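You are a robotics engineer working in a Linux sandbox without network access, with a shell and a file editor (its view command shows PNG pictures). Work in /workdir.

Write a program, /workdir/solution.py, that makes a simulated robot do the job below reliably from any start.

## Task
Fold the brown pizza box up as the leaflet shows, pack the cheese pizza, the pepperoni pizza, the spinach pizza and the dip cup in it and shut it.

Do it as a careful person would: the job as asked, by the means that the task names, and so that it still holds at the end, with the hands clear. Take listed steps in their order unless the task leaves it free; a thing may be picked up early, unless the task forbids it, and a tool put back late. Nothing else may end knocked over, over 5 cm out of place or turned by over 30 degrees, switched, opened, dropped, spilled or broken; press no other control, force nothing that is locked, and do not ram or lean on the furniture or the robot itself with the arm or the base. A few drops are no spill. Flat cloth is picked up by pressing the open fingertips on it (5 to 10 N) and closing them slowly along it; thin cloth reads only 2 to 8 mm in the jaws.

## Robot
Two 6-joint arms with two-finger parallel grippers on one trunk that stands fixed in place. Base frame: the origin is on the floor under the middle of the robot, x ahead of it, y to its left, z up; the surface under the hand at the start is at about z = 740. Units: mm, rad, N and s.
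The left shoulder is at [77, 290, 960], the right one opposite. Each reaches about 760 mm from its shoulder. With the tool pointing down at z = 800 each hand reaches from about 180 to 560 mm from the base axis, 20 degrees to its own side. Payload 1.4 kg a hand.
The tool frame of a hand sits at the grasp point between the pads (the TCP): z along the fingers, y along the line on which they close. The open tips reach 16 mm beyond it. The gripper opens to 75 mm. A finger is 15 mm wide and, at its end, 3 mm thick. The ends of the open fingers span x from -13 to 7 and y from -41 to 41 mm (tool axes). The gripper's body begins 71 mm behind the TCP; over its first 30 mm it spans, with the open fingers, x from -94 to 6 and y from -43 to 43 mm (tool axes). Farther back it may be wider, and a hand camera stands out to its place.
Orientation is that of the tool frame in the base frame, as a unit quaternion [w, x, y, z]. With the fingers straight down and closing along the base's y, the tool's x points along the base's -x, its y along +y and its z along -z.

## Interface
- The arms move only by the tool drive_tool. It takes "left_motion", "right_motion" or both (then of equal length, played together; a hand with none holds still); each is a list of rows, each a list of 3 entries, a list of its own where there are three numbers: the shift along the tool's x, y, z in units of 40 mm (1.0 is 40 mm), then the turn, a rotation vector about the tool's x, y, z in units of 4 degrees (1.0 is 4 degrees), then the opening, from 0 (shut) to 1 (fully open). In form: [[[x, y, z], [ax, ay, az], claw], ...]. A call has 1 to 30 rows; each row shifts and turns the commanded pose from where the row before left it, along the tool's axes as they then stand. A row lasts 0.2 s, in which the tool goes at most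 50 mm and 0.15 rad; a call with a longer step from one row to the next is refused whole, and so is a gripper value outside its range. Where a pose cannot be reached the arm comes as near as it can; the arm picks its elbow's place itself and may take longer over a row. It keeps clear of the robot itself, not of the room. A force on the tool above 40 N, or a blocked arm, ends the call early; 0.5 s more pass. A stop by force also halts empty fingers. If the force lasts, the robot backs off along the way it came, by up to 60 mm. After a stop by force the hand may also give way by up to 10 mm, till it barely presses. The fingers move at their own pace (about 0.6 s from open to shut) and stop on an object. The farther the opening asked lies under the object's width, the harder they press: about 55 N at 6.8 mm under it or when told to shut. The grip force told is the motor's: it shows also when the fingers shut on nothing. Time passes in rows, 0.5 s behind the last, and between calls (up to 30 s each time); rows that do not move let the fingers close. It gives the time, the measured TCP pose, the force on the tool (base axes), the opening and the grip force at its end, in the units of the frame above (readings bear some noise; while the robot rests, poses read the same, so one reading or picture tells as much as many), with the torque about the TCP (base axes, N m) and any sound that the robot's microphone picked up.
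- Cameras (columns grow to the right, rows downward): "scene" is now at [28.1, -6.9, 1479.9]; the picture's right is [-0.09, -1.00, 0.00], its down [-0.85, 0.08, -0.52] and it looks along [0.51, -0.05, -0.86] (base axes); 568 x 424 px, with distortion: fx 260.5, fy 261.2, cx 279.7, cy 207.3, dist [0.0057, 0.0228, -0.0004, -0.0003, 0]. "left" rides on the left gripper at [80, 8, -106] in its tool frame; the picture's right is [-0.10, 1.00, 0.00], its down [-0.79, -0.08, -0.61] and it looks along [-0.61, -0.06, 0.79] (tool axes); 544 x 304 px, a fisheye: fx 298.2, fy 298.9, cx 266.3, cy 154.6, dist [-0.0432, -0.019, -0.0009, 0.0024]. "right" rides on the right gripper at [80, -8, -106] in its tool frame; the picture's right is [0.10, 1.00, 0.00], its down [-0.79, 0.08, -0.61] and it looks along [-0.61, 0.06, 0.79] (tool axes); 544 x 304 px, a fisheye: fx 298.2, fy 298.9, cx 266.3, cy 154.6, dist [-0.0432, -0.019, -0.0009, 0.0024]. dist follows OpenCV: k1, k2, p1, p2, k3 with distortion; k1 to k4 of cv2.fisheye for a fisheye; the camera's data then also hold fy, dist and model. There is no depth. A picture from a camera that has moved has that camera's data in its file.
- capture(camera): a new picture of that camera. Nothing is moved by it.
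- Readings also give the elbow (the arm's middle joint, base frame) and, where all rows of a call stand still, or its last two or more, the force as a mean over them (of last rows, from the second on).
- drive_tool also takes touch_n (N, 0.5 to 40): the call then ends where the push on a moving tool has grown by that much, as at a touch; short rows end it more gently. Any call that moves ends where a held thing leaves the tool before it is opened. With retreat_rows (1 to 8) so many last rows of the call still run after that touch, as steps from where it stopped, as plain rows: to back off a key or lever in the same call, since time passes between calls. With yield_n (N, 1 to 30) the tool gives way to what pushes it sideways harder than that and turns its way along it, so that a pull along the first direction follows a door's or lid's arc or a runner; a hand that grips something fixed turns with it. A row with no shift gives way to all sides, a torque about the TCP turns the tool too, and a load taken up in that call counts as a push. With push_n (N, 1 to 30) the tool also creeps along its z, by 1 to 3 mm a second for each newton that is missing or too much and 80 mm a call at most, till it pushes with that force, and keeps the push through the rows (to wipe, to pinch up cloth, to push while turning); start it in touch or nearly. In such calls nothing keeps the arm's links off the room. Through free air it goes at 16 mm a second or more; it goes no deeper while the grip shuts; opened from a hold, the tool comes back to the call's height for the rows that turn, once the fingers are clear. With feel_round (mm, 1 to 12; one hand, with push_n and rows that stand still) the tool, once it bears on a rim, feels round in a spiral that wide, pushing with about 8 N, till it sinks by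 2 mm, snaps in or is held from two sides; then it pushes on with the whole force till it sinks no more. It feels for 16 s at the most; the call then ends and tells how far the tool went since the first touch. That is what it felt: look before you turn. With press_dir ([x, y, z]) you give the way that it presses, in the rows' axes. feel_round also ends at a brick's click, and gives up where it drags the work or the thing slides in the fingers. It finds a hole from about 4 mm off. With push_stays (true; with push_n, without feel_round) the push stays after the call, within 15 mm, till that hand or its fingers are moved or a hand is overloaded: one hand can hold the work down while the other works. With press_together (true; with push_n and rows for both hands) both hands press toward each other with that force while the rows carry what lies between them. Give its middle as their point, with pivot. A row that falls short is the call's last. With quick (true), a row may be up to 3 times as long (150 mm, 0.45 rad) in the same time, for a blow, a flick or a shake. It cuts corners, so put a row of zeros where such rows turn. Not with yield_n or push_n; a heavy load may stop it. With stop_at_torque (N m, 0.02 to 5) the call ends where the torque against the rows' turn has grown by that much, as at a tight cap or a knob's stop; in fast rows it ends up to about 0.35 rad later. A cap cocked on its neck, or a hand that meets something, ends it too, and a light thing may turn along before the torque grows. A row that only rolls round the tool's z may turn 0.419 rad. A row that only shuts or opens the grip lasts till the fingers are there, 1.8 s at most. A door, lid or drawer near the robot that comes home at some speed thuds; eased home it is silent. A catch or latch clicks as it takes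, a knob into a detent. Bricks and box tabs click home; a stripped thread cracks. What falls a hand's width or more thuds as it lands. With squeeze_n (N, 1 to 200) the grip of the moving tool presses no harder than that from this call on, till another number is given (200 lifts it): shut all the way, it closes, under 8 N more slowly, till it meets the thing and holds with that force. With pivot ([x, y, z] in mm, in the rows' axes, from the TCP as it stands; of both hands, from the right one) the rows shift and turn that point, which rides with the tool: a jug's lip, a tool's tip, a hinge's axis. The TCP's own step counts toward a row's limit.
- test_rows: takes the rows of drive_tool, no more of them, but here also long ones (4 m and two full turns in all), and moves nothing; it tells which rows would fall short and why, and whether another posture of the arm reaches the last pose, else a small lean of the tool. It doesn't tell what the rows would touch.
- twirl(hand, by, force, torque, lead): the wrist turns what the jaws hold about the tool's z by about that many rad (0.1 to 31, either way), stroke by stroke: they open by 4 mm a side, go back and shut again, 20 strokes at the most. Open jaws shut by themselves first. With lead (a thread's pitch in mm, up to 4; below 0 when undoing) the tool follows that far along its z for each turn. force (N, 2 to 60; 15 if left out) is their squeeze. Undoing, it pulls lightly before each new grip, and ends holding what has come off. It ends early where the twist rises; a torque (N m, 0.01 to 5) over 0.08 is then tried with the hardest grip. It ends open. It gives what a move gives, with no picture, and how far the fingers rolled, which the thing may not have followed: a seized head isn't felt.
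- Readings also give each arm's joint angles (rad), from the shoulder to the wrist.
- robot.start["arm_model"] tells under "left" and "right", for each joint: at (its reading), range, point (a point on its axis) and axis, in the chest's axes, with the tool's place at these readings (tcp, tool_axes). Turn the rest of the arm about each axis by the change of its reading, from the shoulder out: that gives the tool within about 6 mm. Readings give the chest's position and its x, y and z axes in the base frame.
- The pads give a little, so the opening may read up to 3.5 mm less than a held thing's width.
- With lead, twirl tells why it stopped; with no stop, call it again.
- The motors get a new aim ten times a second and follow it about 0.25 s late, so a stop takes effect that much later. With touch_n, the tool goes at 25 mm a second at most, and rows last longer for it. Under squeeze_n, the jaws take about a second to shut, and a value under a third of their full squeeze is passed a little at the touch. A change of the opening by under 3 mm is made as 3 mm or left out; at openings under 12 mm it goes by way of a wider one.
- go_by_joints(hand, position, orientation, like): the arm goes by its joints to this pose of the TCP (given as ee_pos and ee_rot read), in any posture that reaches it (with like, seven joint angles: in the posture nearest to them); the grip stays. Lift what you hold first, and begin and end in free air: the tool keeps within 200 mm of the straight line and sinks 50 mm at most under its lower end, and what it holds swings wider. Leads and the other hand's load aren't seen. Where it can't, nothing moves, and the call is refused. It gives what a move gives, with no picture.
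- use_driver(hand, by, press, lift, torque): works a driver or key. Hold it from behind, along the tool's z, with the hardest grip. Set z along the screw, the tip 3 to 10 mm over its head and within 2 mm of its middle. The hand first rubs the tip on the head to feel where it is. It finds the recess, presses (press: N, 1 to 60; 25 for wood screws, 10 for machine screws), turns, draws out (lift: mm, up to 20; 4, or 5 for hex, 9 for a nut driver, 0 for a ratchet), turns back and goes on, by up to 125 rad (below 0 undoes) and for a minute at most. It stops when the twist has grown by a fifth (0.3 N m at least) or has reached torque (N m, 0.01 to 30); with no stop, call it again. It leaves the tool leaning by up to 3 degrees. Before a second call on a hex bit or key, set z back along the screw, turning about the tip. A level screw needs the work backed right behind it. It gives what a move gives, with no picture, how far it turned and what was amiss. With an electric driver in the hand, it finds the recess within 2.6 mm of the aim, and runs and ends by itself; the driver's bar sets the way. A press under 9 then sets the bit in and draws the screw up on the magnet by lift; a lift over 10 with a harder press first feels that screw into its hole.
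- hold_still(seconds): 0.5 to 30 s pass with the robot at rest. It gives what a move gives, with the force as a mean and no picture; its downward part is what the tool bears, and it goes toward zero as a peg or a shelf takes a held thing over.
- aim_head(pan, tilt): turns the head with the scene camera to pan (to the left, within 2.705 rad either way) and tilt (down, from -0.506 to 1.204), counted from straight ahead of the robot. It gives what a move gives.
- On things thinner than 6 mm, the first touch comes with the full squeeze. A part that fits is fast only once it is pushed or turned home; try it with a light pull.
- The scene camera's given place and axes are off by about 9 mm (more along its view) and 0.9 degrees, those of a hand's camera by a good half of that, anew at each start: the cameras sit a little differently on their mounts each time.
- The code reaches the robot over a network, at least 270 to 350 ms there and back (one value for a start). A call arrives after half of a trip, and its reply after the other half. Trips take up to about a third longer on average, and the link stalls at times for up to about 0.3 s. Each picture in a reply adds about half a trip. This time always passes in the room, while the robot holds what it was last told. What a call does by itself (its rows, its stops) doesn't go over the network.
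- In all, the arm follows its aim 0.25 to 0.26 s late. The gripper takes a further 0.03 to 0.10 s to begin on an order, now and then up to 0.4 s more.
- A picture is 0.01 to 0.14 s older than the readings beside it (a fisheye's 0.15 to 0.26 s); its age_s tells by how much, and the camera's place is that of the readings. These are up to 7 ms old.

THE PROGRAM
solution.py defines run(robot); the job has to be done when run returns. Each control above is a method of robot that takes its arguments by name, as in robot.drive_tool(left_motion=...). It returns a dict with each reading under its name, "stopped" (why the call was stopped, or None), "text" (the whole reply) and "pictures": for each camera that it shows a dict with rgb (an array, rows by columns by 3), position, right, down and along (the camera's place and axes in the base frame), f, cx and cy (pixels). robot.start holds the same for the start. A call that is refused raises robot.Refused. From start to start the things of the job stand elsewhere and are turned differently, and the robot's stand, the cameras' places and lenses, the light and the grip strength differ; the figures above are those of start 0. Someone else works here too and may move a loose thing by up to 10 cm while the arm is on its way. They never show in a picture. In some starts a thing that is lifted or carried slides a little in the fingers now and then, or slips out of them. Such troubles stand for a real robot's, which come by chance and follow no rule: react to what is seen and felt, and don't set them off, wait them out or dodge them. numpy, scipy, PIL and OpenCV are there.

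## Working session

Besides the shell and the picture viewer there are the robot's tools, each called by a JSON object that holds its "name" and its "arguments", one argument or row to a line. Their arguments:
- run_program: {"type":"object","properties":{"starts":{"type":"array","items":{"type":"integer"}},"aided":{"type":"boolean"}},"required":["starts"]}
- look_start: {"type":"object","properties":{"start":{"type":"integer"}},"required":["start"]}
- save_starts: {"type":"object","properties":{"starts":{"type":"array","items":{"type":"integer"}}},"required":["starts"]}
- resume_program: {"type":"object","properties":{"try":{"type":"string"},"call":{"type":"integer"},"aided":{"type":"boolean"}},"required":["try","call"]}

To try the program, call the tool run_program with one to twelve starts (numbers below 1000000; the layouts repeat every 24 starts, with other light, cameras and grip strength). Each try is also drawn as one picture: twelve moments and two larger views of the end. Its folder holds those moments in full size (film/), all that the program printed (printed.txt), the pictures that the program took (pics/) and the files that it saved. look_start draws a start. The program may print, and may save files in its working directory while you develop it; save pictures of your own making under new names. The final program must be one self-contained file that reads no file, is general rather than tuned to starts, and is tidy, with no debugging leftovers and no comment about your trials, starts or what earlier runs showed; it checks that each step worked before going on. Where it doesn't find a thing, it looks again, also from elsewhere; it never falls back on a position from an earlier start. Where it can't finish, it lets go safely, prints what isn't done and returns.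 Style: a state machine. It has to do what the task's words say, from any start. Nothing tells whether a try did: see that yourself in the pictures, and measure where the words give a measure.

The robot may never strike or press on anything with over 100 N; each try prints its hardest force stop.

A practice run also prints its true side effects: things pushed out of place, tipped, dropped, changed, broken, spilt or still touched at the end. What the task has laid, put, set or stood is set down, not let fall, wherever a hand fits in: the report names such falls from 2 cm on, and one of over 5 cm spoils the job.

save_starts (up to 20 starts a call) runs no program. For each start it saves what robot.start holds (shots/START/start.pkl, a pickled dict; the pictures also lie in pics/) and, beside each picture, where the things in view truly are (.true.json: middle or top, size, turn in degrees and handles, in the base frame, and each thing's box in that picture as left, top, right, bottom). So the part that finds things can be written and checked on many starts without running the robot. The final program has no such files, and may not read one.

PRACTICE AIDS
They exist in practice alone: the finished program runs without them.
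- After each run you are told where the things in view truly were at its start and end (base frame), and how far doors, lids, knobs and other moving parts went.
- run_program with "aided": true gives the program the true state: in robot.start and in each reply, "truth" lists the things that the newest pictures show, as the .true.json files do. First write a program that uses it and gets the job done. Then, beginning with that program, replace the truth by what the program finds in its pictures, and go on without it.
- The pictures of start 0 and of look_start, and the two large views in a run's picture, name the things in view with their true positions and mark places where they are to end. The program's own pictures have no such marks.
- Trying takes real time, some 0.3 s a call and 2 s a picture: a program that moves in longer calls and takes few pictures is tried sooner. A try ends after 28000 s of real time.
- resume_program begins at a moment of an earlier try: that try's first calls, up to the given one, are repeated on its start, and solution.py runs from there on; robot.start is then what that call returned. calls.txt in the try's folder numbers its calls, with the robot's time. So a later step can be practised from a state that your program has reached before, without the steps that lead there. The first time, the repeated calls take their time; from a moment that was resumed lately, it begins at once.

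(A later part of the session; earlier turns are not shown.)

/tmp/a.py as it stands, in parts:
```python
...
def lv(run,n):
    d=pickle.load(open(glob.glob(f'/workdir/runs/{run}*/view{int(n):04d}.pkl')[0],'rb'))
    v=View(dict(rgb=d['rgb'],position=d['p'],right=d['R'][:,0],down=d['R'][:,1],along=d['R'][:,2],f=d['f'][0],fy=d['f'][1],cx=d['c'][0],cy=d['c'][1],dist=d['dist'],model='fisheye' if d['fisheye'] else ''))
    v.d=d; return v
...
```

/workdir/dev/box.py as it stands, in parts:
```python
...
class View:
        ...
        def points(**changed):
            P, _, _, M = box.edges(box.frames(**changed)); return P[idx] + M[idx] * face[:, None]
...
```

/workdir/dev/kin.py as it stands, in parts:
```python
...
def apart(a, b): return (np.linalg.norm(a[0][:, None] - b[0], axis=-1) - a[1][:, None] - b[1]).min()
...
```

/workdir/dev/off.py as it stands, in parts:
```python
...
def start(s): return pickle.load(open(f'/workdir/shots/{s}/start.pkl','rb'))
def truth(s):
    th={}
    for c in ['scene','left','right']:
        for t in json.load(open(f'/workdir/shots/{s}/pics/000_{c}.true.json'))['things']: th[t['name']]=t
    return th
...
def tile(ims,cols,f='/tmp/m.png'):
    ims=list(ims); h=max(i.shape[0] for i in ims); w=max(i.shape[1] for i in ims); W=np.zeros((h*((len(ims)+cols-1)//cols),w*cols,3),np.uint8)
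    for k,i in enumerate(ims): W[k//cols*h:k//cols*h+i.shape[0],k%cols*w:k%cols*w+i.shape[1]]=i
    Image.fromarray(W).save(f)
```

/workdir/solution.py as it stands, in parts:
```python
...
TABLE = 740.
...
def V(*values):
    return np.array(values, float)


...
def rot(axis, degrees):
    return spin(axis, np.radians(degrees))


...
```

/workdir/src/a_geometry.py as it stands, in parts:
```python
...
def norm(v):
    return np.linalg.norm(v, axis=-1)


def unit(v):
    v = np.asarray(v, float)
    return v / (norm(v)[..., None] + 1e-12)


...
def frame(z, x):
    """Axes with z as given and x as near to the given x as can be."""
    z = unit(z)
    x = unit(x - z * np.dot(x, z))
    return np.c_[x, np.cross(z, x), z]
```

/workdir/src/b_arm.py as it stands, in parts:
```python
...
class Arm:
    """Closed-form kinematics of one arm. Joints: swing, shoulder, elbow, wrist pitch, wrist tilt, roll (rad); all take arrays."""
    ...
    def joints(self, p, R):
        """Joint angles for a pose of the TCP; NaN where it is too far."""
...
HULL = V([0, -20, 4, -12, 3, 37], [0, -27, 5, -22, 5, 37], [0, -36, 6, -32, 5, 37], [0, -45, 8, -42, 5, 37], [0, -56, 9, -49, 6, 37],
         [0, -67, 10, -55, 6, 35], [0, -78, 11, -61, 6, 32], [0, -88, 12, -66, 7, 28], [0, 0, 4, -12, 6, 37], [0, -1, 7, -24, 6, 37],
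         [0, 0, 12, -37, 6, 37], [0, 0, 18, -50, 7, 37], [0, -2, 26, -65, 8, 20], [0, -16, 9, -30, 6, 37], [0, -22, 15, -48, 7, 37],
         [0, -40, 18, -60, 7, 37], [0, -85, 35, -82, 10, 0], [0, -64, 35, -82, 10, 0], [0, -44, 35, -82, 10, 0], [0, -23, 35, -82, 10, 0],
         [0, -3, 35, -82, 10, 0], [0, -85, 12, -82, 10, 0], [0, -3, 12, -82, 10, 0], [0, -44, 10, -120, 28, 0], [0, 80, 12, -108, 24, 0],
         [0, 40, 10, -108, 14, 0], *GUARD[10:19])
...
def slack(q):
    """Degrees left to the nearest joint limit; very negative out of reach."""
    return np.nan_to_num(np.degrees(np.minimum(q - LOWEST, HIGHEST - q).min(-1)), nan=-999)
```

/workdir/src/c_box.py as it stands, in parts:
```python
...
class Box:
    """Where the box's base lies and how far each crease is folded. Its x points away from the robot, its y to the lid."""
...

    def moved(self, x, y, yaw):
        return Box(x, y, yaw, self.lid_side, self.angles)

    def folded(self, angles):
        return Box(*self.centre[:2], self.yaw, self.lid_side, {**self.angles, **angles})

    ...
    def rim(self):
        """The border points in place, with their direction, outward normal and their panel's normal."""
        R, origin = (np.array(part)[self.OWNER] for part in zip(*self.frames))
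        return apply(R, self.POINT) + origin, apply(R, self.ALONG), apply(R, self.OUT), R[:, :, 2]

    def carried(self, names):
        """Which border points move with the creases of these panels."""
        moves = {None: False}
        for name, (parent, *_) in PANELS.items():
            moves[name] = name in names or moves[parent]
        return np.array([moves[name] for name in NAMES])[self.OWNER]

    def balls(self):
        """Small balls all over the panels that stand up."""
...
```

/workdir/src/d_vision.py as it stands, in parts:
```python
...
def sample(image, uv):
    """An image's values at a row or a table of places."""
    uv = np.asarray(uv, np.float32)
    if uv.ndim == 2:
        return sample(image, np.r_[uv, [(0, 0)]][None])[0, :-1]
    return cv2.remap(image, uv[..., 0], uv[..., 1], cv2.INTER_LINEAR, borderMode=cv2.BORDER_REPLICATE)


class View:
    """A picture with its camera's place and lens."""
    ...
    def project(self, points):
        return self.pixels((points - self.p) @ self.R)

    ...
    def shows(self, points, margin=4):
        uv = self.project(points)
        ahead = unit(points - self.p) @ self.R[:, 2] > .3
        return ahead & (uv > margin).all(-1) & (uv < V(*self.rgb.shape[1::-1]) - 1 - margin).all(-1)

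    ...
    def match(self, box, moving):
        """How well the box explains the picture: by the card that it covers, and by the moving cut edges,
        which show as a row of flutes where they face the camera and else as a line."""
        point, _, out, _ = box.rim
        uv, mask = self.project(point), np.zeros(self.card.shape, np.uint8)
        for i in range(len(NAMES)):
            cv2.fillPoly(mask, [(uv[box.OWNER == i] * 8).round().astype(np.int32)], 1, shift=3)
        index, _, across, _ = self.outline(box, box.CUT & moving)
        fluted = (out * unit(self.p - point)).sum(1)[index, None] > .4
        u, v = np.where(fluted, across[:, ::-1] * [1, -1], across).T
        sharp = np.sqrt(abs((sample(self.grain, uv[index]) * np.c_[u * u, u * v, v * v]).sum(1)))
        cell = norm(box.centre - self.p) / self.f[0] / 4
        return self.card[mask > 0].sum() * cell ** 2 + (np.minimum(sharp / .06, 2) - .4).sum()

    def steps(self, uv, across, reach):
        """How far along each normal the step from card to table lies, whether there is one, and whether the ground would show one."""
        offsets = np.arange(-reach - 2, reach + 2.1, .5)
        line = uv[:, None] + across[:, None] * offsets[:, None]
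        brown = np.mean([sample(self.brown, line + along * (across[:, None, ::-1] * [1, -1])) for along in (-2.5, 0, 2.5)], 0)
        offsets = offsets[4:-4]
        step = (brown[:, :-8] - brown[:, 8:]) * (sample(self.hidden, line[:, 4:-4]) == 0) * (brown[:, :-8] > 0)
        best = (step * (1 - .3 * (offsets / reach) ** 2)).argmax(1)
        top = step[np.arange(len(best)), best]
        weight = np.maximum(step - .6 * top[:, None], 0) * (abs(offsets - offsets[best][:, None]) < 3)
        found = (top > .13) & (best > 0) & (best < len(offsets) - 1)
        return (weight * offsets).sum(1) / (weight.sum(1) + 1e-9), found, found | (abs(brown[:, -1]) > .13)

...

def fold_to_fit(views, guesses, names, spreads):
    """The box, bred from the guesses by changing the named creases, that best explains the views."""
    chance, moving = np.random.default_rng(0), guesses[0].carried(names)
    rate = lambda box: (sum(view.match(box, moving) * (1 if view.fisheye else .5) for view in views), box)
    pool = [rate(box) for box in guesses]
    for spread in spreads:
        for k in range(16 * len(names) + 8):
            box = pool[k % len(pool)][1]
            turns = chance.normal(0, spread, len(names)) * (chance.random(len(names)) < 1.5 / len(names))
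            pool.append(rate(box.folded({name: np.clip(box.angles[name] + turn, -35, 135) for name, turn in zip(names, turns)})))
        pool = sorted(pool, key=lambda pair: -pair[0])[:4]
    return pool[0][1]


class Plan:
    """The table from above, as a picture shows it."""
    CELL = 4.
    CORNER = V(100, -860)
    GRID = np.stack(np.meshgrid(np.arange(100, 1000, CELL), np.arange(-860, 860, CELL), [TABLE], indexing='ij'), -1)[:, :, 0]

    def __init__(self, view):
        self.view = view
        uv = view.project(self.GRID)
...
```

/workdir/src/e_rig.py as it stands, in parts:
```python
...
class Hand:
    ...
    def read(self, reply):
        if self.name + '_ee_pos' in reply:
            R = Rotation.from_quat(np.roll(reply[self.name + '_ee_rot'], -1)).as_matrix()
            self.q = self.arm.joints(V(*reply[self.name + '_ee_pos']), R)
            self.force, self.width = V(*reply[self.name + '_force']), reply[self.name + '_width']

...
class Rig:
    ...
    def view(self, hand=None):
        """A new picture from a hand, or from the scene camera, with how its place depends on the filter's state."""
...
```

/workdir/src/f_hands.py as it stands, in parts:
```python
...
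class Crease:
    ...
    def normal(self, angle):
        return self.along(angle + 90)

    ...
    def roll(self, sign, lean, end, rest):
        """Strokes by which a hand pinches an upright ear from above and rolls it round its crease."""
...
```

```bash
cd /workdir; python3 - <<'P'
f='src/d_vision.py'; s=open(f).read()
a=s.index("        fluted = (out"); b=s.index("    def steps(")
s=s[:a]+'''        fluted = (out * unit(self.p - point)).sum(1)[index, None] > .4
        u, v = np.moveaxis([across, np.where(fluted & self.fisheye, across[:, ::-1] * [1, -1], across)], -1, 0)
        sharp = np.sqrt(abs((sample(self.grain, uv[index]) * np.dstack([u * u, u * v, v * v])).sum(-1)))
        cell = norm(box.centre - self.p) / self.f[0] / 4
        return self.card[mask > 0].sum() * cell ** 2 + (np.minimum(sharp / .08, 1.5) - .4).mean(0).sum()

'''+s[b:]
a=s.index("def fold_to_fit("); b=s.index("class Plan:")
s=s[:a]+'''def fold_to_fit(views, guesses, names, spreads=(25, 12, 6, 3, 1.5)):
    """The box, bred from the guesses by changing the named creases, that best explains the views."""
    chance, moving = np.random.default_rng(0), guesses[0].carried(names)
    angles = np.array([[box.angles[name] for name in names] for box in guesses])
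    least, most = np.array([Box.range_of(name) for name in names]).T

    def rated(tried):
        box = guesses[0].folded(dict(zip(names, tried)))
        odd = np.minimum(abs(tried - angles) / 6, 4).sum(1).min() + 100 * (box.rim[0][:, 2].min() < TABLE - 3)
        return sum(view.match(box, moving) * (1 if view.fisheye else .5) for view in views) - odd, tried, box

    pool = [rated(tried) for tried in angles]
    for spread in spreads:
        for parent in itertools.islice(itertools.cycle(pool[:]), 24 * len(names) + 8):
            turns = chance.normal(0, spread, len(names)) * (chance.random(len(names)) < 1.7 / len(names))
            pool.append(rated(np.clip(parent[1] + turns, least, most)))
        pool = sorted(pool, key=lambda entry: -entry[0])[:4]
    return pool[0][2]


'''+s[b:]
open(f,'w').write(s)
f='src/c_box.py'; s=open(f).read()
s=s.replace('''    def moved(self''','''    @staticmethod
    def range_of(name):
        return -35 if name.endswith(('ear', 'flap')) else 0, 95 if 'wall' in name else 125

    def moved(self''')
open(f,'w').write(s)
P
python3 /tmp/a.py
```

```text
038 ['far side', 'far front ear', 'far back ear'] [88, -15, -15] ['0.96', '0.75', '0.95']
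     [4.8, -3.4, -0.7] 1.2s     [1.6, -1.4, 1.6] 1.9s     [8.4, -2.5, -1.5] 1.9s
038 ['near side', 'near front ear', 'near back ear'] [87, -13, -13] ['0.97', '1.00', '0.95']
     [1.4, 1.9, 2.1] 1.2s     [-0.1, 1.0, 1.1] 2.0s     [5.0, 0.4, 5.4] 1.9s
039 ['far front ear'] [86] ['0.85', '1.00', '0.96']
     [3.0] 0.4s     [6.1] 0.7s     [4.0] 0.7s
039 ['near front ear'] [90] ['0.79', '1.00', '0.96']
     [4.1] 0.4s     [3.9] 0.7s     [10.1] 0.7s
042 ['front wall', 'wall top', 'inner wall'] [52, 47, 2] ['0.88', '1.00', '0.96']
     [-2.2, 4.8, 0.0] 1.1s     [0.1, 2.5, -1.5] 2.0s     [-2.1, 2.8, -1.5] 1.9s
042 ['front wall', 'wall top', 'inner wall'] [52, 57, 33] ['0.87', '1.00', '0.95']
     [1.4, 8.7, -5.8] 1.2s     [2.9, 14.4, -19.0] 2.0s     [2.7, -24.4, 29.1] 2.0s
048 ['front wall', 'wall top', 'inner wall'] [90, 80, 99] ['0.89', '1.00', '0.98']
     [12.0, 12.0, 12.0] 1.2s     [1.8, 14.7, -4.0] 2.0s     [-0.9, 14.6, -4.0] 2.0s
050 ['far back ear'] [85] ['0.91', '1.00', '0.96']
     [3.2] 0.5s     [2.4] 0.8s     [3.2] 0.8s
050 ['near back ear'] [90] ['0.95', '1.00', '0.96']
     [-89.9] 0.5s     [1.3] 0.8s     [-89.9] 0.7s
061 ['far wing'] [103] ['0.97', '1.00', '0.97']
     [1.9] 0.4s     [1.9] 0.7s     [1.9] 0.7s
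061 ['near wing'] [102] ['0.98', '1.00', '0.98']
     [6.5] 0.4s     [1.0] 0.7s     [6.5] 0.7s
066 ['flap'] [62] ['0.98', '1.00', '0.97']
     [3.6] 0.4s     [-0.5] 0.7s     [3.6] 0.7s
066 ['back wall', 'lid'] [41, 11] ['0.98', '1.00', '0.96']
     [-1.8, 2.8] 0.9s     [-3.7, 3.9] 1.5s     [-1.8, 2.8] 1.4s
067 ['back wall', 'lid', 'flap'] [84, 69, -4] ['0.00', '0.00', '0.96']
     [-33.2, -12.5, 3.3] 1.3s     [2.2, 12.4, 88.6] 2.2s     [0.7, 1.3, -13.0] 2.1s
```

```bash
cd /workdir; cp /tmp/a.py dev/angles.py; cat > /tmp/v.py <<'P'
exec(open('/workdir/dev/off.py').read())
import collections
names=collections.Counter(); ims=[]
for s in range(24):
    T=truth(s); names.update(n for n in T if 'pizza box' not in n)
    v=View(start(s)['pictures']['scene']); row=[]
    for n in ['cheese pizza','pepperoni pizza','spinach pizza','dip cup']:
        if n not in T: ims.append(np.zeros((128,128,3),np.uint8)); row.append('-'); continue
        c=V(*T[n]['centre']); u=v.project(c).round().astype(int); row.append(f'{c[0]:.0f},{c[1]:.0f}')
        im=np.pad(v.rgb,((20,20),(20,20),(0,0)))[u[1]+4:u[1]+36,u[0]+4:u[0]+36]; ims.append(cv2.resize(im,None,fx=4,fy=4,interpolation=cv2.INTER_CUBIC))
    print(s,row,end=' | ')
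print(names); tile(ims,12)
print(truth(4)['cheese pizza'],truth(4)['dip cup'])
P
python3 /tmp/v.py
```

```text
0 ['430,383', '512,-386', '528,368', '416,-415'] | 1 ['494,480', '490,-421', '394,481', '513,-324'] | 2 ['681,343', '583,-446', '584,317', '507,-380'] | 3 ['417,507', '495,-275', '466,595', '405,-317'] | 4 ['469,381', '594,-483', '548,441', '498,-454'] | 5 ['622,470', '465,-477', '686,393', '552,-427'] | 6 ['511,449', '588,-313', '430,508', '490,-334'] | 7 ['500,495', '542,-323', '411,540', '638,-296'] | 8 ['529,551', '603,-350', '436,514', '513,-394'] | 9 ['572,441', '467,-396', '569,541', '545,-459'] | 10 ['440,418', '405,-429', '429,517', '496,-388'] | 11 ['599,459', '579,-386', '527,529', '483,-358'] | 12 ['571,489', '508,-423', '476,521', '569,-343'] | 13 ['473,366', '462,-565', '407,441', '488,-468'] | 14 ['615,368', '544,-515', '631,269', '449,-483'] | 15 ['348,320', '419,-471', '440,360', '380,-564'] | 16 ['525,417', '681,-421', '450,483', '586,-391'] | 17 ['675,439', '669,-486', '773,417', '588,-428'] | 18 ['414,321', '406,-433', '314,324', '500,-469'] | 19 ['516,361', '553,-434', '431,308', '486,-508'] | 20 ['578,297', '604,-421', '674,325', '513,-462'] | 21 ['494,420', '419,-482', '397,395', '516,-458'] | 22 ['390,484', '436,-376', '413,581', '396,-468'] | 23 ['473,388', '441,-492', '567,423', '528,-541'] | Counter({'cheese pizza': 24, 'pepperoni pizza': 24, 'spinach pizza': 24, 'dip cup': 24, 'serving board': 12})
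{'name': 'cheese pizza', 'centre': [469.0, 381.0, 760.0], 'size': [55.0, 55.0, 17.0], 'yaw': -53.0, 'tilt': 0, 'foot_top_z': [752.0, 769.0], 'box': [532, 151, 550, 176]} {'name': 'dip cup', 'centre': [498.0, -454.0, 762.0], 'size': [46.0, 46.0, 20.0], 'yaw': 73.0, 'tilt': 0, 'foot_top_z': [752.0, 772.0], 'box': [58, 113, 87, 146]}
```

View /tmp/m.png

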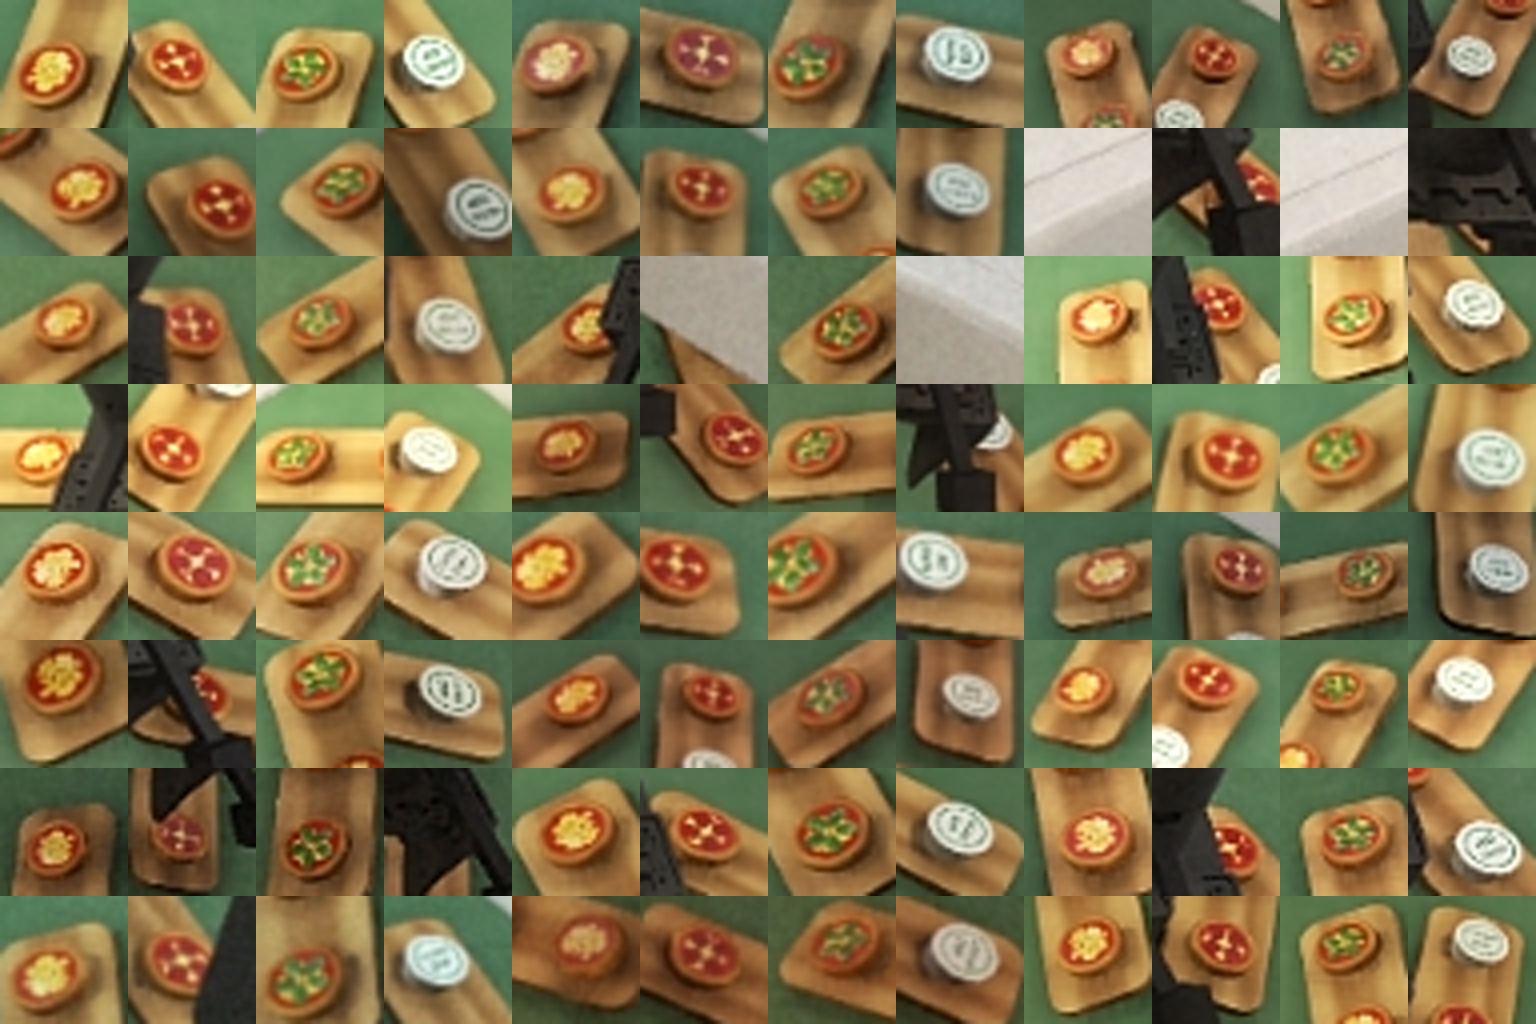

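```bash
cd /workdir; cat > /tmp/r.py <<'P'
exec(open('/workdir/dev/off.py').read())
arm=Arm(1)
for sign in (1,-1):
  for tilt in range(0,66,5):
    R=rot(Y,-tilt)@frame(-Z,sign*X)
    best=None
    for r in range(300,800,2):
        p=V(60+r,300,757)-R@V(0,0,14)
        q=arm.joints(p,R)
        if slack(q)>2: best=r,q
    if best is None: print(sign,tilt,None); continue
    c,rad=arm.balls(best[1],1.,HULL); h=c[:,2]-rad-740; k=h.argmin()
    print(sign,tilt,best[0],np.degrees(best[1]).round(),'low',h.min().round(),'at',(c[k,0]-60-best[0]).round())
s=start(17); print({k:(v['range'] if isinstance(v,dict) and 'range' in v else None) for k,v in (s['arm_model']['left'].items() if isinstance(s['arm_model']['left'],dict) else [])})
print(s['arm_model']['left'] if not isinstance(s['arm_model']['left'],dict) else [j['range'] for j in s['arm_model']['left']['joints']])
print(sorted(round(np.hypot(t['centre'][0]-60,abs(t['centre'][1])-300)) for s in range(24) for n,t in truth(s).items() if 'box' not in n and 'board' not in n))
P
python3 /tmp/r.py
```

```text
1 0 None
1 5 None
1 10 None
1 15 None
1 20 None
1 25 None
1 30 None
1 35 None
1 40 None
1 45 None
1 50 None
1 55 None
1 60 None
1 65 None
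-1 0 486 [ 0. 78. 27. 75. -0.  0.] low 37.0 at -0.0
-1 5 508 [ 0. 77. 27. 70. -0.  0.] low 37.0 at -2.0
-1 10 530 [ 0. 77. 28. 65. -0.  0.] low 37.0 at -5.0
-1 15 554 [ 0. 78. 25. 61. -0.  0.] low 36.0 at -7.0
-1 20 576 [ 0. 78. 27. 55. -0.  0.] low 35.0 at -9.0
-1 25 598 [ 0. 78. 27. 49. -0.  0.] low 35.0 at -11.0
-1 30 620 [ 0. 79. 27. 44. -0.  0.] low 34.0 at -13.0
-1 35 642 [ 0. 81. 26. 38. -0.  0.] low 32.0 at -15.0
-1 40 662 [ 0. 81. 27. 32. -0.  0.] low 31.0 at -17.0
-1 45 682 [ 0. 83. 25. 26. -0.  0.] low 23.0 at -143.0
-1 50 700 [ 0. 85. 25. 20. -0.  0.] low 10.0 at -145.0
-1 55 716 [ 0. 87. 25. 13. -0.  0.] low -3.0 at -146.0
-1 60 730 [ 0. 88. 26.  6. -0.  0.] low -15.0 at -146.0
-1 65 742 [ 0. 90. 26. -1. -0.  0.] low -28.0 at -144.0
{'at': None, 'range': None, 'point': None, 'axis': None, 'slides': None, 'tcp': None, 'tool_axes': None}Traceback (most recent call last):
  File "/tmp/r.py", line 15, in <module>
    print(s['arm_model']['left'] if not isinstance(s['arm_model']['left'],dict) else [j['range'] for j in s['arm_model']['left']['joints']])
                                                                                                          ~~~~~~~~~~~~~~~~~~~~~~^^^^^^^^^^
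KeyError: 'joints'
```

```bash
cd /workdir; cat > src/d_wares.py <<'P'


# ---------------------------------------------------------------- the things to be packed

THINGS = ('cheese pizza', 'pepperoni pizza', 'spinach pizza', 'dip cup')


def colours(view, points):
    """Redness, whiteness and brightness (all logarithmic) that a view shows at these points."""
    red, green, blue = np.moveaxis(np.log(sample(view.rgb, view.project(points)) + 12., dtype=np.float32), -1, 0)
    return red - green, blue - np.maximum(red, green), green


def sight(view):
    """The tops of the things that a view shows, by name. A pizza is a red ring, told by its middle; the cup is a white disc."""
    grid = np.stack(np.meshgrid(np.arange(180, 900, 2.5), np.arange(-780, 780, 2.5), [TABLE + 25], indexing='ij'), -1)[:, :, 0]
    red, white, bright = colours(view, grid)
    radius = np.hypot(*np.mgrid[-15:16, -15:16]) * 2.5

    def ring(image, inner, outer, margin=0.):
        kernel = ((radius >= inner) & (radius <= outer)).astype(np.float32)
        mean, square = (cv2.filter2D(part, -1, kernel / kernel.sum()) for part in (image, image ** 2))
        return mean + margin * np.sqrt(np.maximum(square - mean ** 2, 0))

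    pizza = ring(red, 16, 22, -1) - np.maximum(ring(red, 30, 36), .25)
    cup = np.minimum(ring(white, 0, 19, -1) - ring(white, 30, 36, .3), ring(bright, 0, 19) - ring(bright, 30, 36))
    green, middle, ring_red = ring(red, 0, 14, -1), ring(red, 0, 14), ring(red, 16, 22)
    found = []
    for kind, score in (('pizza', pizza), ('cup', cup)):
        score = score * view.shows(grid, 8)
        peaks = np.argwhere((score == cv2.dilate(score, np.ones((17, 17)))) & (score > .03))
        for at in sorted(map(tuple, peaks), key=lambda at: -score[at])[:5]:
            found.append((kind, grid[at], score[at], green[at], middle[at], ring_red[at], ring(bright, 0, 14)[at] - ring(bright, 24, 30)[at]))
    return found
P
cat > /tmp/w.py <<'P'
exec(open('/workdir/dev/off.py').read())
rows={}
for s in range(24):
    T=truth(s); v=View(start(s)['pictures']['scene'])
    assert [T[n]['size'] for n in THINGS]==[[55,55,17]]*3+[[46,46,20]],[T[n]['size'] for n in THINGS]
    for kind,p,*f in sight(v):
        n=min(THINGS,key=lambda n:norm(V(*T[n]['centre'][:2])-p[:2])); d=norm(V(*T[n]['centre'][:2])-p[:2])
        rows.setdefault((kind,n if d<36 else 'false'),[]).append([s,*p[:2],*f])
np.set_printoptions(precision=2)
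for k,r in rows.items():
    r=np.array(r); print(k,len(r)); r=r[np.argsort(-r[:,3])]
    if k[1]=='false': print(r[:6,:4].round(2).tolist())
    else:
        print('  score',r[:,3]); 
        if k[0]=='pizza': print('  mid/ring',r[:,5]/r[:,6]); print('  green',r[:,4]); print('  bright',r[:,7])
P
python3 /tmp/w.py
```

```text
('pizza', 'pepperoni pizza') 20
  score [0.34 0.32 0.3  0.28 0.27 0.25 0.25 0.25 0.24 0.24 0.23 0.23 0.23 0.22 0.21 0.21 0.2  0.19 0.19 0.16]
  mid/ring [0.85 0.87 0.83 1.01 1.   0.94 1.05 1.04 0.96 1.04 1.01 1.   0.97 0.97 0.99 0.94 0.85 1.04 0.94 1.01]
  green [0.4  0.42 0.46 0.46 0.42 0.43 0.46 0.43 0.39 0.46 0.54 0.43 0.48 0.4  0.4  0.49 0.31 0.5  0.42 0.35]
  bright [-0.29 -0.21 -0.2  -0.22 -0.31 -0.04 -0.35 -0.38 -0.35 -0.05 -0.2  -0.2  -0.29 -0.18 -0.19 -0.13 -0.05 -0.17  0.12  0.13]
('pizza', 'cheese pizza') 22
  score [0.24 0.23 0.21 0.2  0.2  0.19 0.16 0.15 0.15 0.15 0.14 0.14 0.13 0.13 0.13 0.12 0.12 0.09 0.08 0.06 0.05 0.04]
  mid/ring [0.33 0.41 0.29 0.42 0.34 0.33 0.38 0.36 0.44 0.49 0.44 0.35 0.51 0.37 0.43 0.39 0.27 0.23 0.31 0.28 0.53 1.09]
  green [0.13 0.18 0.09 0.18 0.14 0.09 0.13 0.12 0.15 0.24 0.12 0.12 0.24 0.12 0.13 0.08 0.05 0.03 0.08 0.03 0.17 0.31]
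  bright [ 0.4   0.35  0.49  0.65  0.46  0.32  0.44  0.38  0.39  0.43  0.36  0.46  0.51  0.42  0.5   0.38  0.49  0.27  0.57  0.41  0.42 -0.3 ]
('cup', 'dip cup') 20
  score [0.55 0.54 0.53 0.51 0.51 0.5  0.5  0.5  0.49 0.48 0.48 0.47 0.46 0.45 0.44 0.43 0.43 0.42 0.41 0.37]
('cup', 'false') 100
[[12.0, 180.0, 537.5, 0.29], [9.0, 897.5, 205.0, 0.28], [11.0, 180.0, 545.0, 0.27], [0.0, 180.0, 475.0, 0.24], [22.0, 180.0, 462.5, 0.23], [9.0, 180.0, 482.5, 0.23]]
('pizza', 'false') 44
[[22.0, 767.5, 150.0, 0.13], [22.0, 710.0, -10.0, 0.13], [22.0, 397.5, 437.5, 0.12], [22.0, 375.0, 447.5, 0.12], [16.0, 865.0, 270.0, 0.11], [18.0, 720.0, 7.5, 0.1]]
('pizza', 'spinach pizza') 8
  score [0.13 0.11 0.07 0.06 0.05 0.05 0.04 0.04]
  mid/ring [ 0.15  0.17  0.05  0.17 -0.01  0.1   0.04 -0.03]
  green [-0.01 -0.02 -0.08 -0.01 -0.14 -0.03 -0.09 -0.12]
  bright [0.19 0.22 0.2  0.01 0.18 0.06 0.03 0.18]
('pizza', 'dip cup') 1
  score [0.03]
  mid/ring [0.94]
  green [0.27]
  bright [0.04]
```

```bash
cd /workdir; cat > /tmp/w2.py <<'P'
exec(open('/workdir/dev/off.py').read())
ims=[]
for s in range(24):
    T=truth(s)
    for c in ('left','right'):
        v=View(start(s)['pictures'][c])
        for n in THINGS:
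            p=V(*T[n]['centre'])
            if v.shows(p,25) and sample(v.hidden,v.project(p)[None])[0]==0 : 
                u=v.project(p).round().astype(int); ims.append((norm(p-v.p),cv2.resize(np.pad(v.rgb,((40,40),(40,40),(0,0)))[u[1]:u[1]+80,u[0]:u[0]+80],None,fx=3,fy=3,interpolation=cv2.INTER_CUBIC)))
__name__='x'; exec(open('/tmp/a.py').read())
ims=[i for d,i in sorted(ims,key=lambda a:a[0])[:17]]
ims.append(cv2.resize(lv('066',515)['rgb'][205:285,175:255],None,fx=3,fy=3,interpolation=cv2.INTER_CUBIC))
tile(ims,6)
P
python3 /tmp/w2.py
```

```text
Traceback (most recent call last):
  File "/tmp/w2.py", line 13, in <module>
    ims.append(cv2.resize(lv('066',515)['rgb'][205:285,175:255],None,fx=3,fy=3,interpolation=cv2.INTER_CUBIC))
                          ~~~~~~~~~~~~~^^^^^^^
TypeError: 'View' object is not subscriptable
```

View /tmp/m.png

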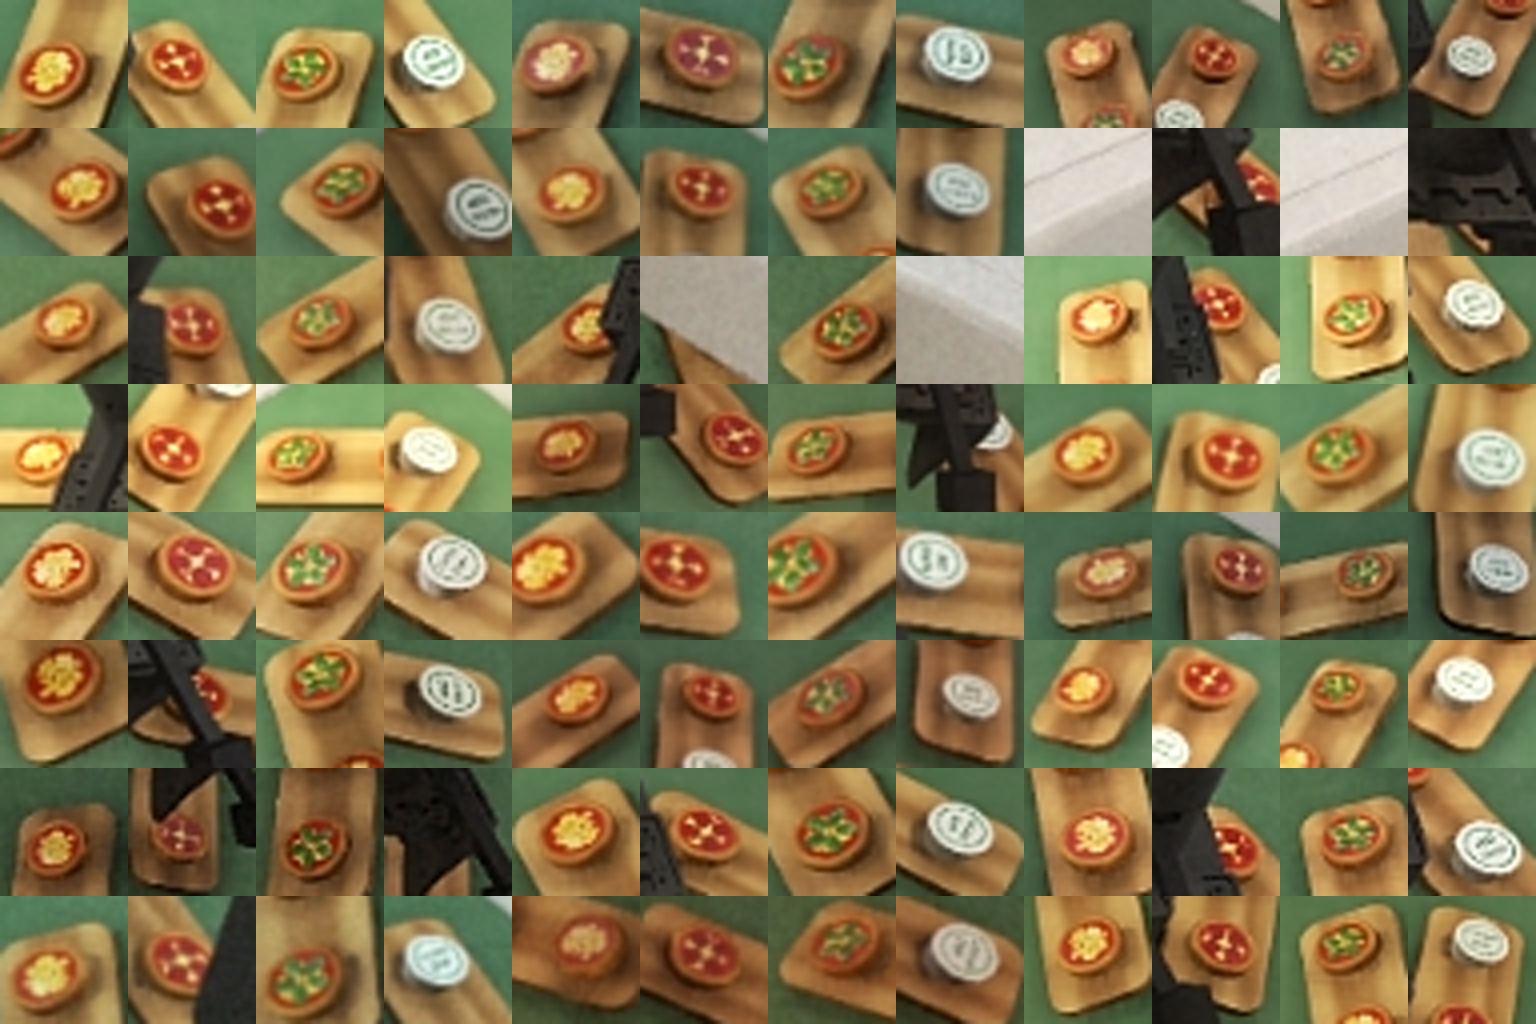

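```bash
cd /workdir; sed -i "s/\['rgb'\]\[205/.rgb[205/" /tmp/w2.py; python3 /tmp/w2.py
```

```text
(no output)
```

View /tmp/m.png

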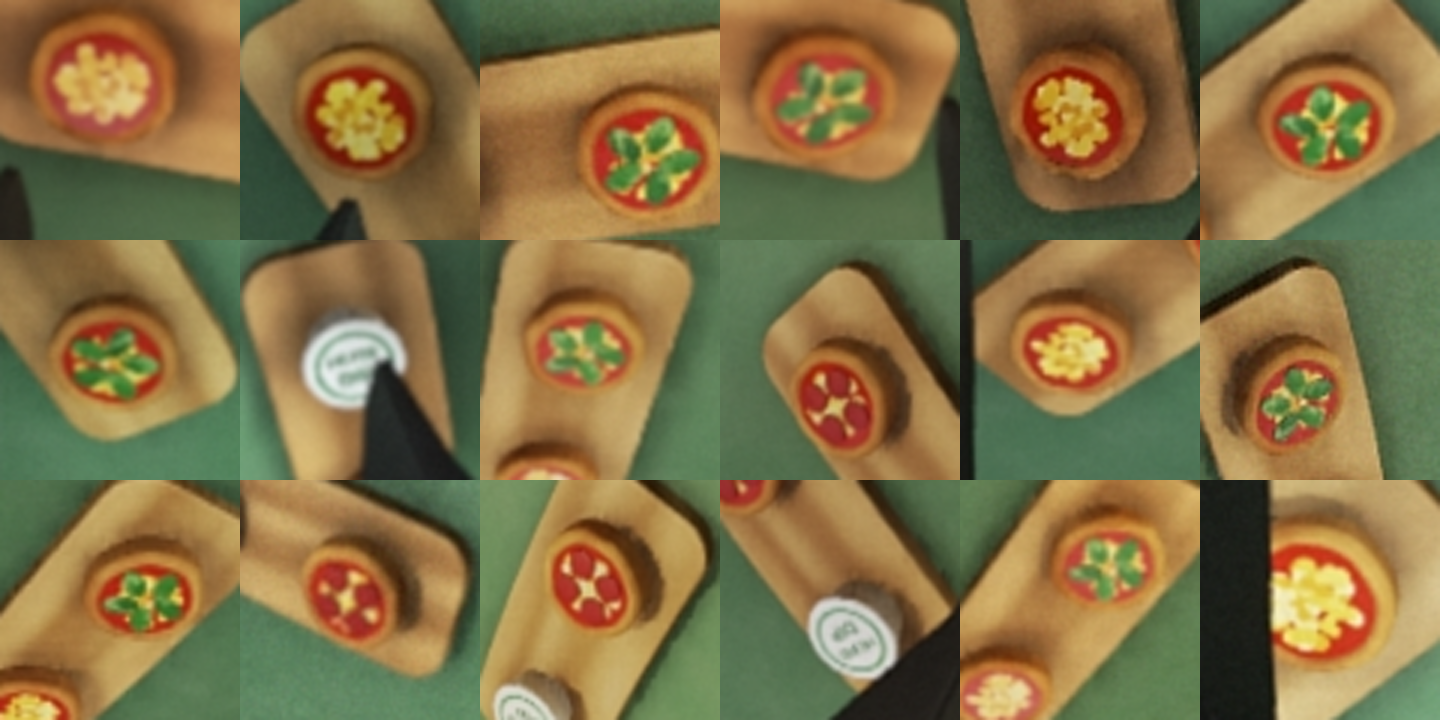

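```bash
cd /workdir; cat > /tmp/w3.py <<'P'
exec(open('/workdir/dev/off.py').read())
np.set_printoptions(precision=2)
rs=np.arange(0,40,3.); an=np.arange(24)*np.pi/12; circ=np.c_[np.cos(an),np.sin(an),0*an]
prof={n:[] for n in THINGS}
for s in range(24):
    T=truth(s); v=View(start(s)['pictures']['scene'])
    for n in THINGS:
        c=V(*T[n]['centre'][:2],767 if 'pizza' in n else 772); best=(-9,)
        for dx in range(-32,33,2):
            for dy in range(-32,33,2):
                red,wh,br=colours(v,c+V(dx,dy,0)+rs[[0,3,5,7,11],None,None]*circ)
                sc=red[3].mean()-.5*red[3].std()-.5*red[4].mean() if 'pizza' in n else wh[:4].mean()
                if sc>best[0]: best=sc,V(dx,dy,0)
        P=np.array(colours(v,c+best[1]+rs[:,None,None]*circ))
        if P[2].min()>3.75 and (P[0,7].mean()>.4 or 'cup' in n) and P[1,12].mean()<-.3: prof[n].append(np.r_[P.mean(2),P[:1].std(2)])
print(rs)
for n,p in prof.items():
    p=np.array(p); p[:,2]-=p[:,2,-1:]; print(n,len(p))
    for k,c in enumerate(('red','white','bright','redsd')): print(' ',c.ljust(6),p[:,k].mean(0),'sd',p[:,k,[2,7,11]].std(0))
P
python3 /tmp/w3.py
```

```text
[ 0.  3.  6.  9. 12. 15. 18. 21. 24. 27. 30. 33. 36. 39.]
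cheese pizza 19
  red    [0.14 0.15 0.16 0.18 0.25 0.39 0.55 0.54 0.42 0.36 0.32 0.28 0.22 0.18] sd [0.05 0.08 0.07]
  white  [-0.77 -0.79 -0.8  -0.77 -0.8  -0.97 -1.26 -1.21 -0.97 -0.92 -0.91 -0.83 -0.73 -0.67] sd [0.15 0.15 0.09]
  bright [ 0.47  0.45  0.44  0.44  0.37  0.14 -0.16 -0.17 -0.01 -0.02 -0.08 -0.07 -0.03  0.  ] sd [0.07 0.1  0.05]
  redsd  [0.   0.01 0.02 0.04 0.08 0.13 0.12 0.06 0.04 0.08 0.12 0.14 0.15 0.17] sd [0.01 0.02 0.04]
pepperoni pizza 14
  red    [0.24 0.31 0.5  0.68 0.73 0.73 0.7  0.57 0.42 0.35 0.31 0.26 0.2  0.14] sd [0.06 0.07 0.06]
  white  [-0.58 -0.66 -0.92 -1.11 -1.1  -1.11 -1.18 -1.08 -0.92 -0.86 -0.84 -0.78 -0.68 -0.6 ] sd [0.14 0.15 0.11]
  bright [ 0.5   0.36 -0.02 -0.29 -0.3  -0.28 -0.28 -0.13  0.03  0.02 -0.04 -0.06 -0.04  0.  ] sd [0.13 0.15 0.06]
  redsd  [0.   0.05 0.1  0.15 0.18 0.19 0.13 0.08 0.06 0.08 0.13 0.15 0.17 0.19] sd [0.04 0.04 0.04]
spinach pizza 18
  red    [ 0.05  0.03 -0.01 -0.    0.09  0.26  0.45  0.48  0.39  0.34  0.32  0.27  0.22  0.17] sd [0.05 0.06 0.07]
  white  [-0.61 -0.65 -0.73 -0.73 -0.73 -0.87 -1.12 -1.12 -0.93 -0.89 -0.9  -0.83 -0.72 -0.65] sd [0.11 0.12 0.09]
  bright [ 0.33  0.25  0.11  0.07  0.07 -0.03 -0.22 -0.19 -0.02 -0.02 -0.08 -0.08 -0.04  0.  ] sd [0.07 0.09 0.04]
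  redsd  [0.   0.02 0.04 0.07 0.11 0.15 0.15 0.09 0.06 0.09 0.13 0.15 0.16 0.17] sd [0.01 0.02 0.05]
dip cup 20
  red    [-0.03 -0.04 -0.04 -0.03 -0.03 -0.03 -0.02  0.02  0.09  0.17  0.19  0.19  0.17  0.15] sd [0.04 0.03 0.06]
  white  [-0.08 -0.09 -0.1  -0.09 -0.08 -0.09 -0.1  -0.14 -0.28 -0.49 -0.59 -0.62 -0.63 -0.62] sd [0.03 0.05 0.07]
  bright [ 0.59  0.55  0.5   0.55  0.6   0.56  0.54  0.53  0.26  0.   -0.03 -0.02 -0.01  0.  ] sd [0.09 0.09 0.03]
  redsd  [0.   0.01 0.01 0.01 0.01 0.01 0.01 0.02 0.05 0.09 0.11 0.13 0.16 0.18] sd [0.01 0.01 0.06]
```

```bash
cd /workdir; cat > src/d_wares.py <<'P'


# ---------------------------------------------------------------- the things to be packed

CIRCLE = rot(Z, np.arange(0, 360, 7.5))[:, :, 0]


def colours(view, points):
    """Redness, whiteness and brightness (all logarithmic) that a view shows at these points."""
    red, green, blue = np.moveaxis(np.log(sample(view.rgb, view.project(points)) + 12., dtype=np.float32), -1, 0)
    return np.array([red - green, blue - np.maximum(red, green), green])


@dataclass(frozen=True)
class Thing:
    """A round thing with a disc of colour on its top: a pizza's sauce, or the cup's white lid. Its middle tells the kinds apart."""
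    name: str
    width: float
    height: float
    disc: float         # the disc's radius
    level: float        # its height over the foot
    colour: tuple       # weights of redness, whiteness and brightness that set it off from what is round it
    middle: tuple       # redness and brightness of its middle, beyond those of its rim

    def tint(self, shown):
        return np.tensordot(self.colour, shown, 1)


THINGS = (Thing('cheese pizza', 55, 17, 22.3, 15, (1, -.4, 0), (-.2, .45)),
          Thing('pepperoni pizza', 55, 17, 22.3, 15, (1, -.4, 0), (.25, -.2)),
          Thing('spinach pizza', 55, 17, 22.3, 15, (1, -.4, 0), (-.36, .1)),
          Thing('dip cup', 46, 20, 23, 20, (0, .4, .4), (-.15, .5)))


def sight(view):
    """Where a view shows the things' discs, as far as it does."""
    cell, found, rows = 2.5, {}, []
    grid = np.stack(np.meshgrid(np.arange(180, 900, cell), np.arange(-780, 780, cell), [TABLE + 25], indexing='ij'), -1)[:, :, 0]
    shown = np.array([cv2.GaussianBlur(part, (0, 0), .7) for part in colours(view, grid)])

    def ring(image, radius):
        return np.array([np.roll(image, step, (0, 1)) for step in (CIRCLE[::3, :2] * radius / cell).round().astype(int)])

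    def least(values):
        return values.mean(0) - .7 * values.std(0)

    red, white, bright = shown
    sauce, lid = THINGS[0].tint(shown), THINGS[3].tint(shown)
    pizzas = np.minimum(least(ring(sauce, 19.5) - ring(sauce, 27)), least(ring(red, 21)) - .27)
    cups = np.minimum(least(ring(lid, 17) - ring(lid, 31)), least(ring(white, 14)) + .45)
    for kinds, score in ((THINGS[:3], pizzas), (THINGS[3:], cups)):
        score = score * view.shows(grid, 8)
        peaks = np.argwhere((score == cv2.dilate(score, np.ones((17, 17)))) & (score > .0))
        for at in sorted(map(tuple, peaks), key=lambda at: -score[at])[:6]:
            around = colours(view, grid[at] + V(6, 9, 12, 25, 26, 27)[:, None, None] * CIRCLE).mean(2)[[0, 2]]
            middle = around[:, :3].mean(1) - around[:, 3:].mean(1)
            thing = min(kinds, key=lambda thing: norm(middle - thing.middle))
            rows.append((thing.name, grid[at], score[at], norm(middle - thing.middle)))
    return rows
P
cat > /tmp/w.py <<'P'
exec(open('/workdir/dev/off.py').read())
rows={}; N=[t.name for t in THINGS]
for s in range(24):
    T=truth(s); v=View(start(s)['pictures']['scene'])
    for kind,p,*f in sight(v):
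        n=min(N,key=lambda n:norm(V(*T[n]['centre'][:2])-p[:2])); d=norm(V(*T[n]['centre'][:2])-p[:2])
        rows.setdefault((kind,n if d<36 else 'false'),[]).append([s,*p[:2],*f])
np.set_printoptions(precision=2)
for k,r in sorted(rows.items()):
    r=np.array(r); print(k,len(r)); r=r[np.argsort(-r[:,3])]
    if k[1]!=k[0]: print(r[:6].round(2).tolist())
    else: print('  score',r[:,3]); print('  off',r[:,4]); print('  miss',sorted(set(range(24))-set(r[:,0])))
P
python3 /tmp/w.py
```

```text
('cheese pizza', 'cheese pizza') 20
  score [0.35 0.27 0.26 0.25 0.22 0.22 0.21 0.21 0.2  0.17 0.17 0.15 0.15 0.14 0.12 0.11 0.1  0.06 0.03 0.02]
  off [0.12 0.08 0.08 0.01 0.03 0.11 0.16 0.12 0.02 0.04 0.05 0.1  0.11 0.05 0.03 0.15 0.15 0.07 0.21 0.19]
  miss [1, 2, 5, 22]
('dip cup', 'dip cup') 20
  score [0.38 0.38 0.37 0.37 0.36 0.36 0.36 0.36 0.36 0.35 0.34 0.33 0.33 0.32 0.31 0.3  0.3  0.29 0.29 0.28]
  off [0.04 0.03 0.08 0.03 0.03 0.05 0.04 0.08 0.07 0.09 0.05 0.11 0.02 0.1  0.12 0.09 0.16 0.16 0.18 0.07]
  miss [5, 7, 10, 18]
('dip cup', 'false') 124
[[18.0, 532.5, 565.0, 0.32, 0.46], [19.0, 725.0, -305.0, 0.27, 0.39], [14.0, 577.5, 567.5, 0.21, 0.23], [4.0, 570.0, 592.5, 0.21, 0.21], [14.0, 877.5, -187.5, 0.21, 0.16], [10.0, 877.5, -37.5, 0.21, 0.23]]
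('pepperoni pizza', 'cheese pizza') 6
[[22.0, 377.5, 477.5, 0.07, 0.11], [10.0, 450.0, 400.0, 0.06, 0.16], [23.0, 462.5, 365.0, 0.05, 0.19], [2.0, 657.5, 322.5, 0.04, 0.27], [17.0, 662.5, 435.0, 0.04, 0.18], [19.0, 485.0, 345.0, 0.03, 0.27]]
('pepperoni pizza', 'false') 53
[[22.0, 767.5, 150.0, 0.1, 0.13], [16.0, 867.5, 272.5, 0.08, 0.19], [18.0, 717.5, 5.0, 0.08, 0.21], [22.0, 712.5, -12.5, 0.07, 0.16], [6.0, 797.5, 172.5, 0.06, 0.23], [18.0, 390.0, -387.5, 0.06, 0.27]]
('pepperoni pizza', 'pepperoni pizza') 21
  score [0.36 0.32 0.29 0.28 0.28 0.27 0.24 0.24 0.23 0.23 0.22 0.22 0.21 0.2  0.2  0.2  0.19 0.16 0.14 0.13 0.12]
  off [0.06 0.15 0.17 0.11 0.19 0.07 0.04 0.18 0.12 0.12 0.16 0.03 0.24 0.27 0.16 0.11 0.08 0.13 0.28 0.25 0.27]
  miss [5, 7, 15, 20]
('pepperoni pizza', 'spinach pizza') 4
[[22.0, 402.5, 562.5, 0.09, 0.08], [10.0, 422.5, 492.5, 0.04, 0.21], [23.0, 547.5, 412.5, 0.03, 0.15], [2.0, 560.0, 302.5, 0.03, 0.18]]
('spinach pizza', 'false') 1
[[7.0, 715.0, 165.0, 0.01, 0.37]]
('spinach pizza', 'spinach pizza') 19
  score [0.24 0.18 0.15 0.14 0.13 0.13 0.11 0.1  0.1  0.09 0.07 0.07 0.06 0.06 0.04 0.04 0.04 0.04 0.03]
  off [0.07 0.05 0.08 0.14 0.05 0.1  0.06 0.04 0.08 0.14 0.13 0.06 0.04 0.05 0.06 0.04 0.08 0.11 0.09]
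  miss [2, 5, 6, 16, 22]
```

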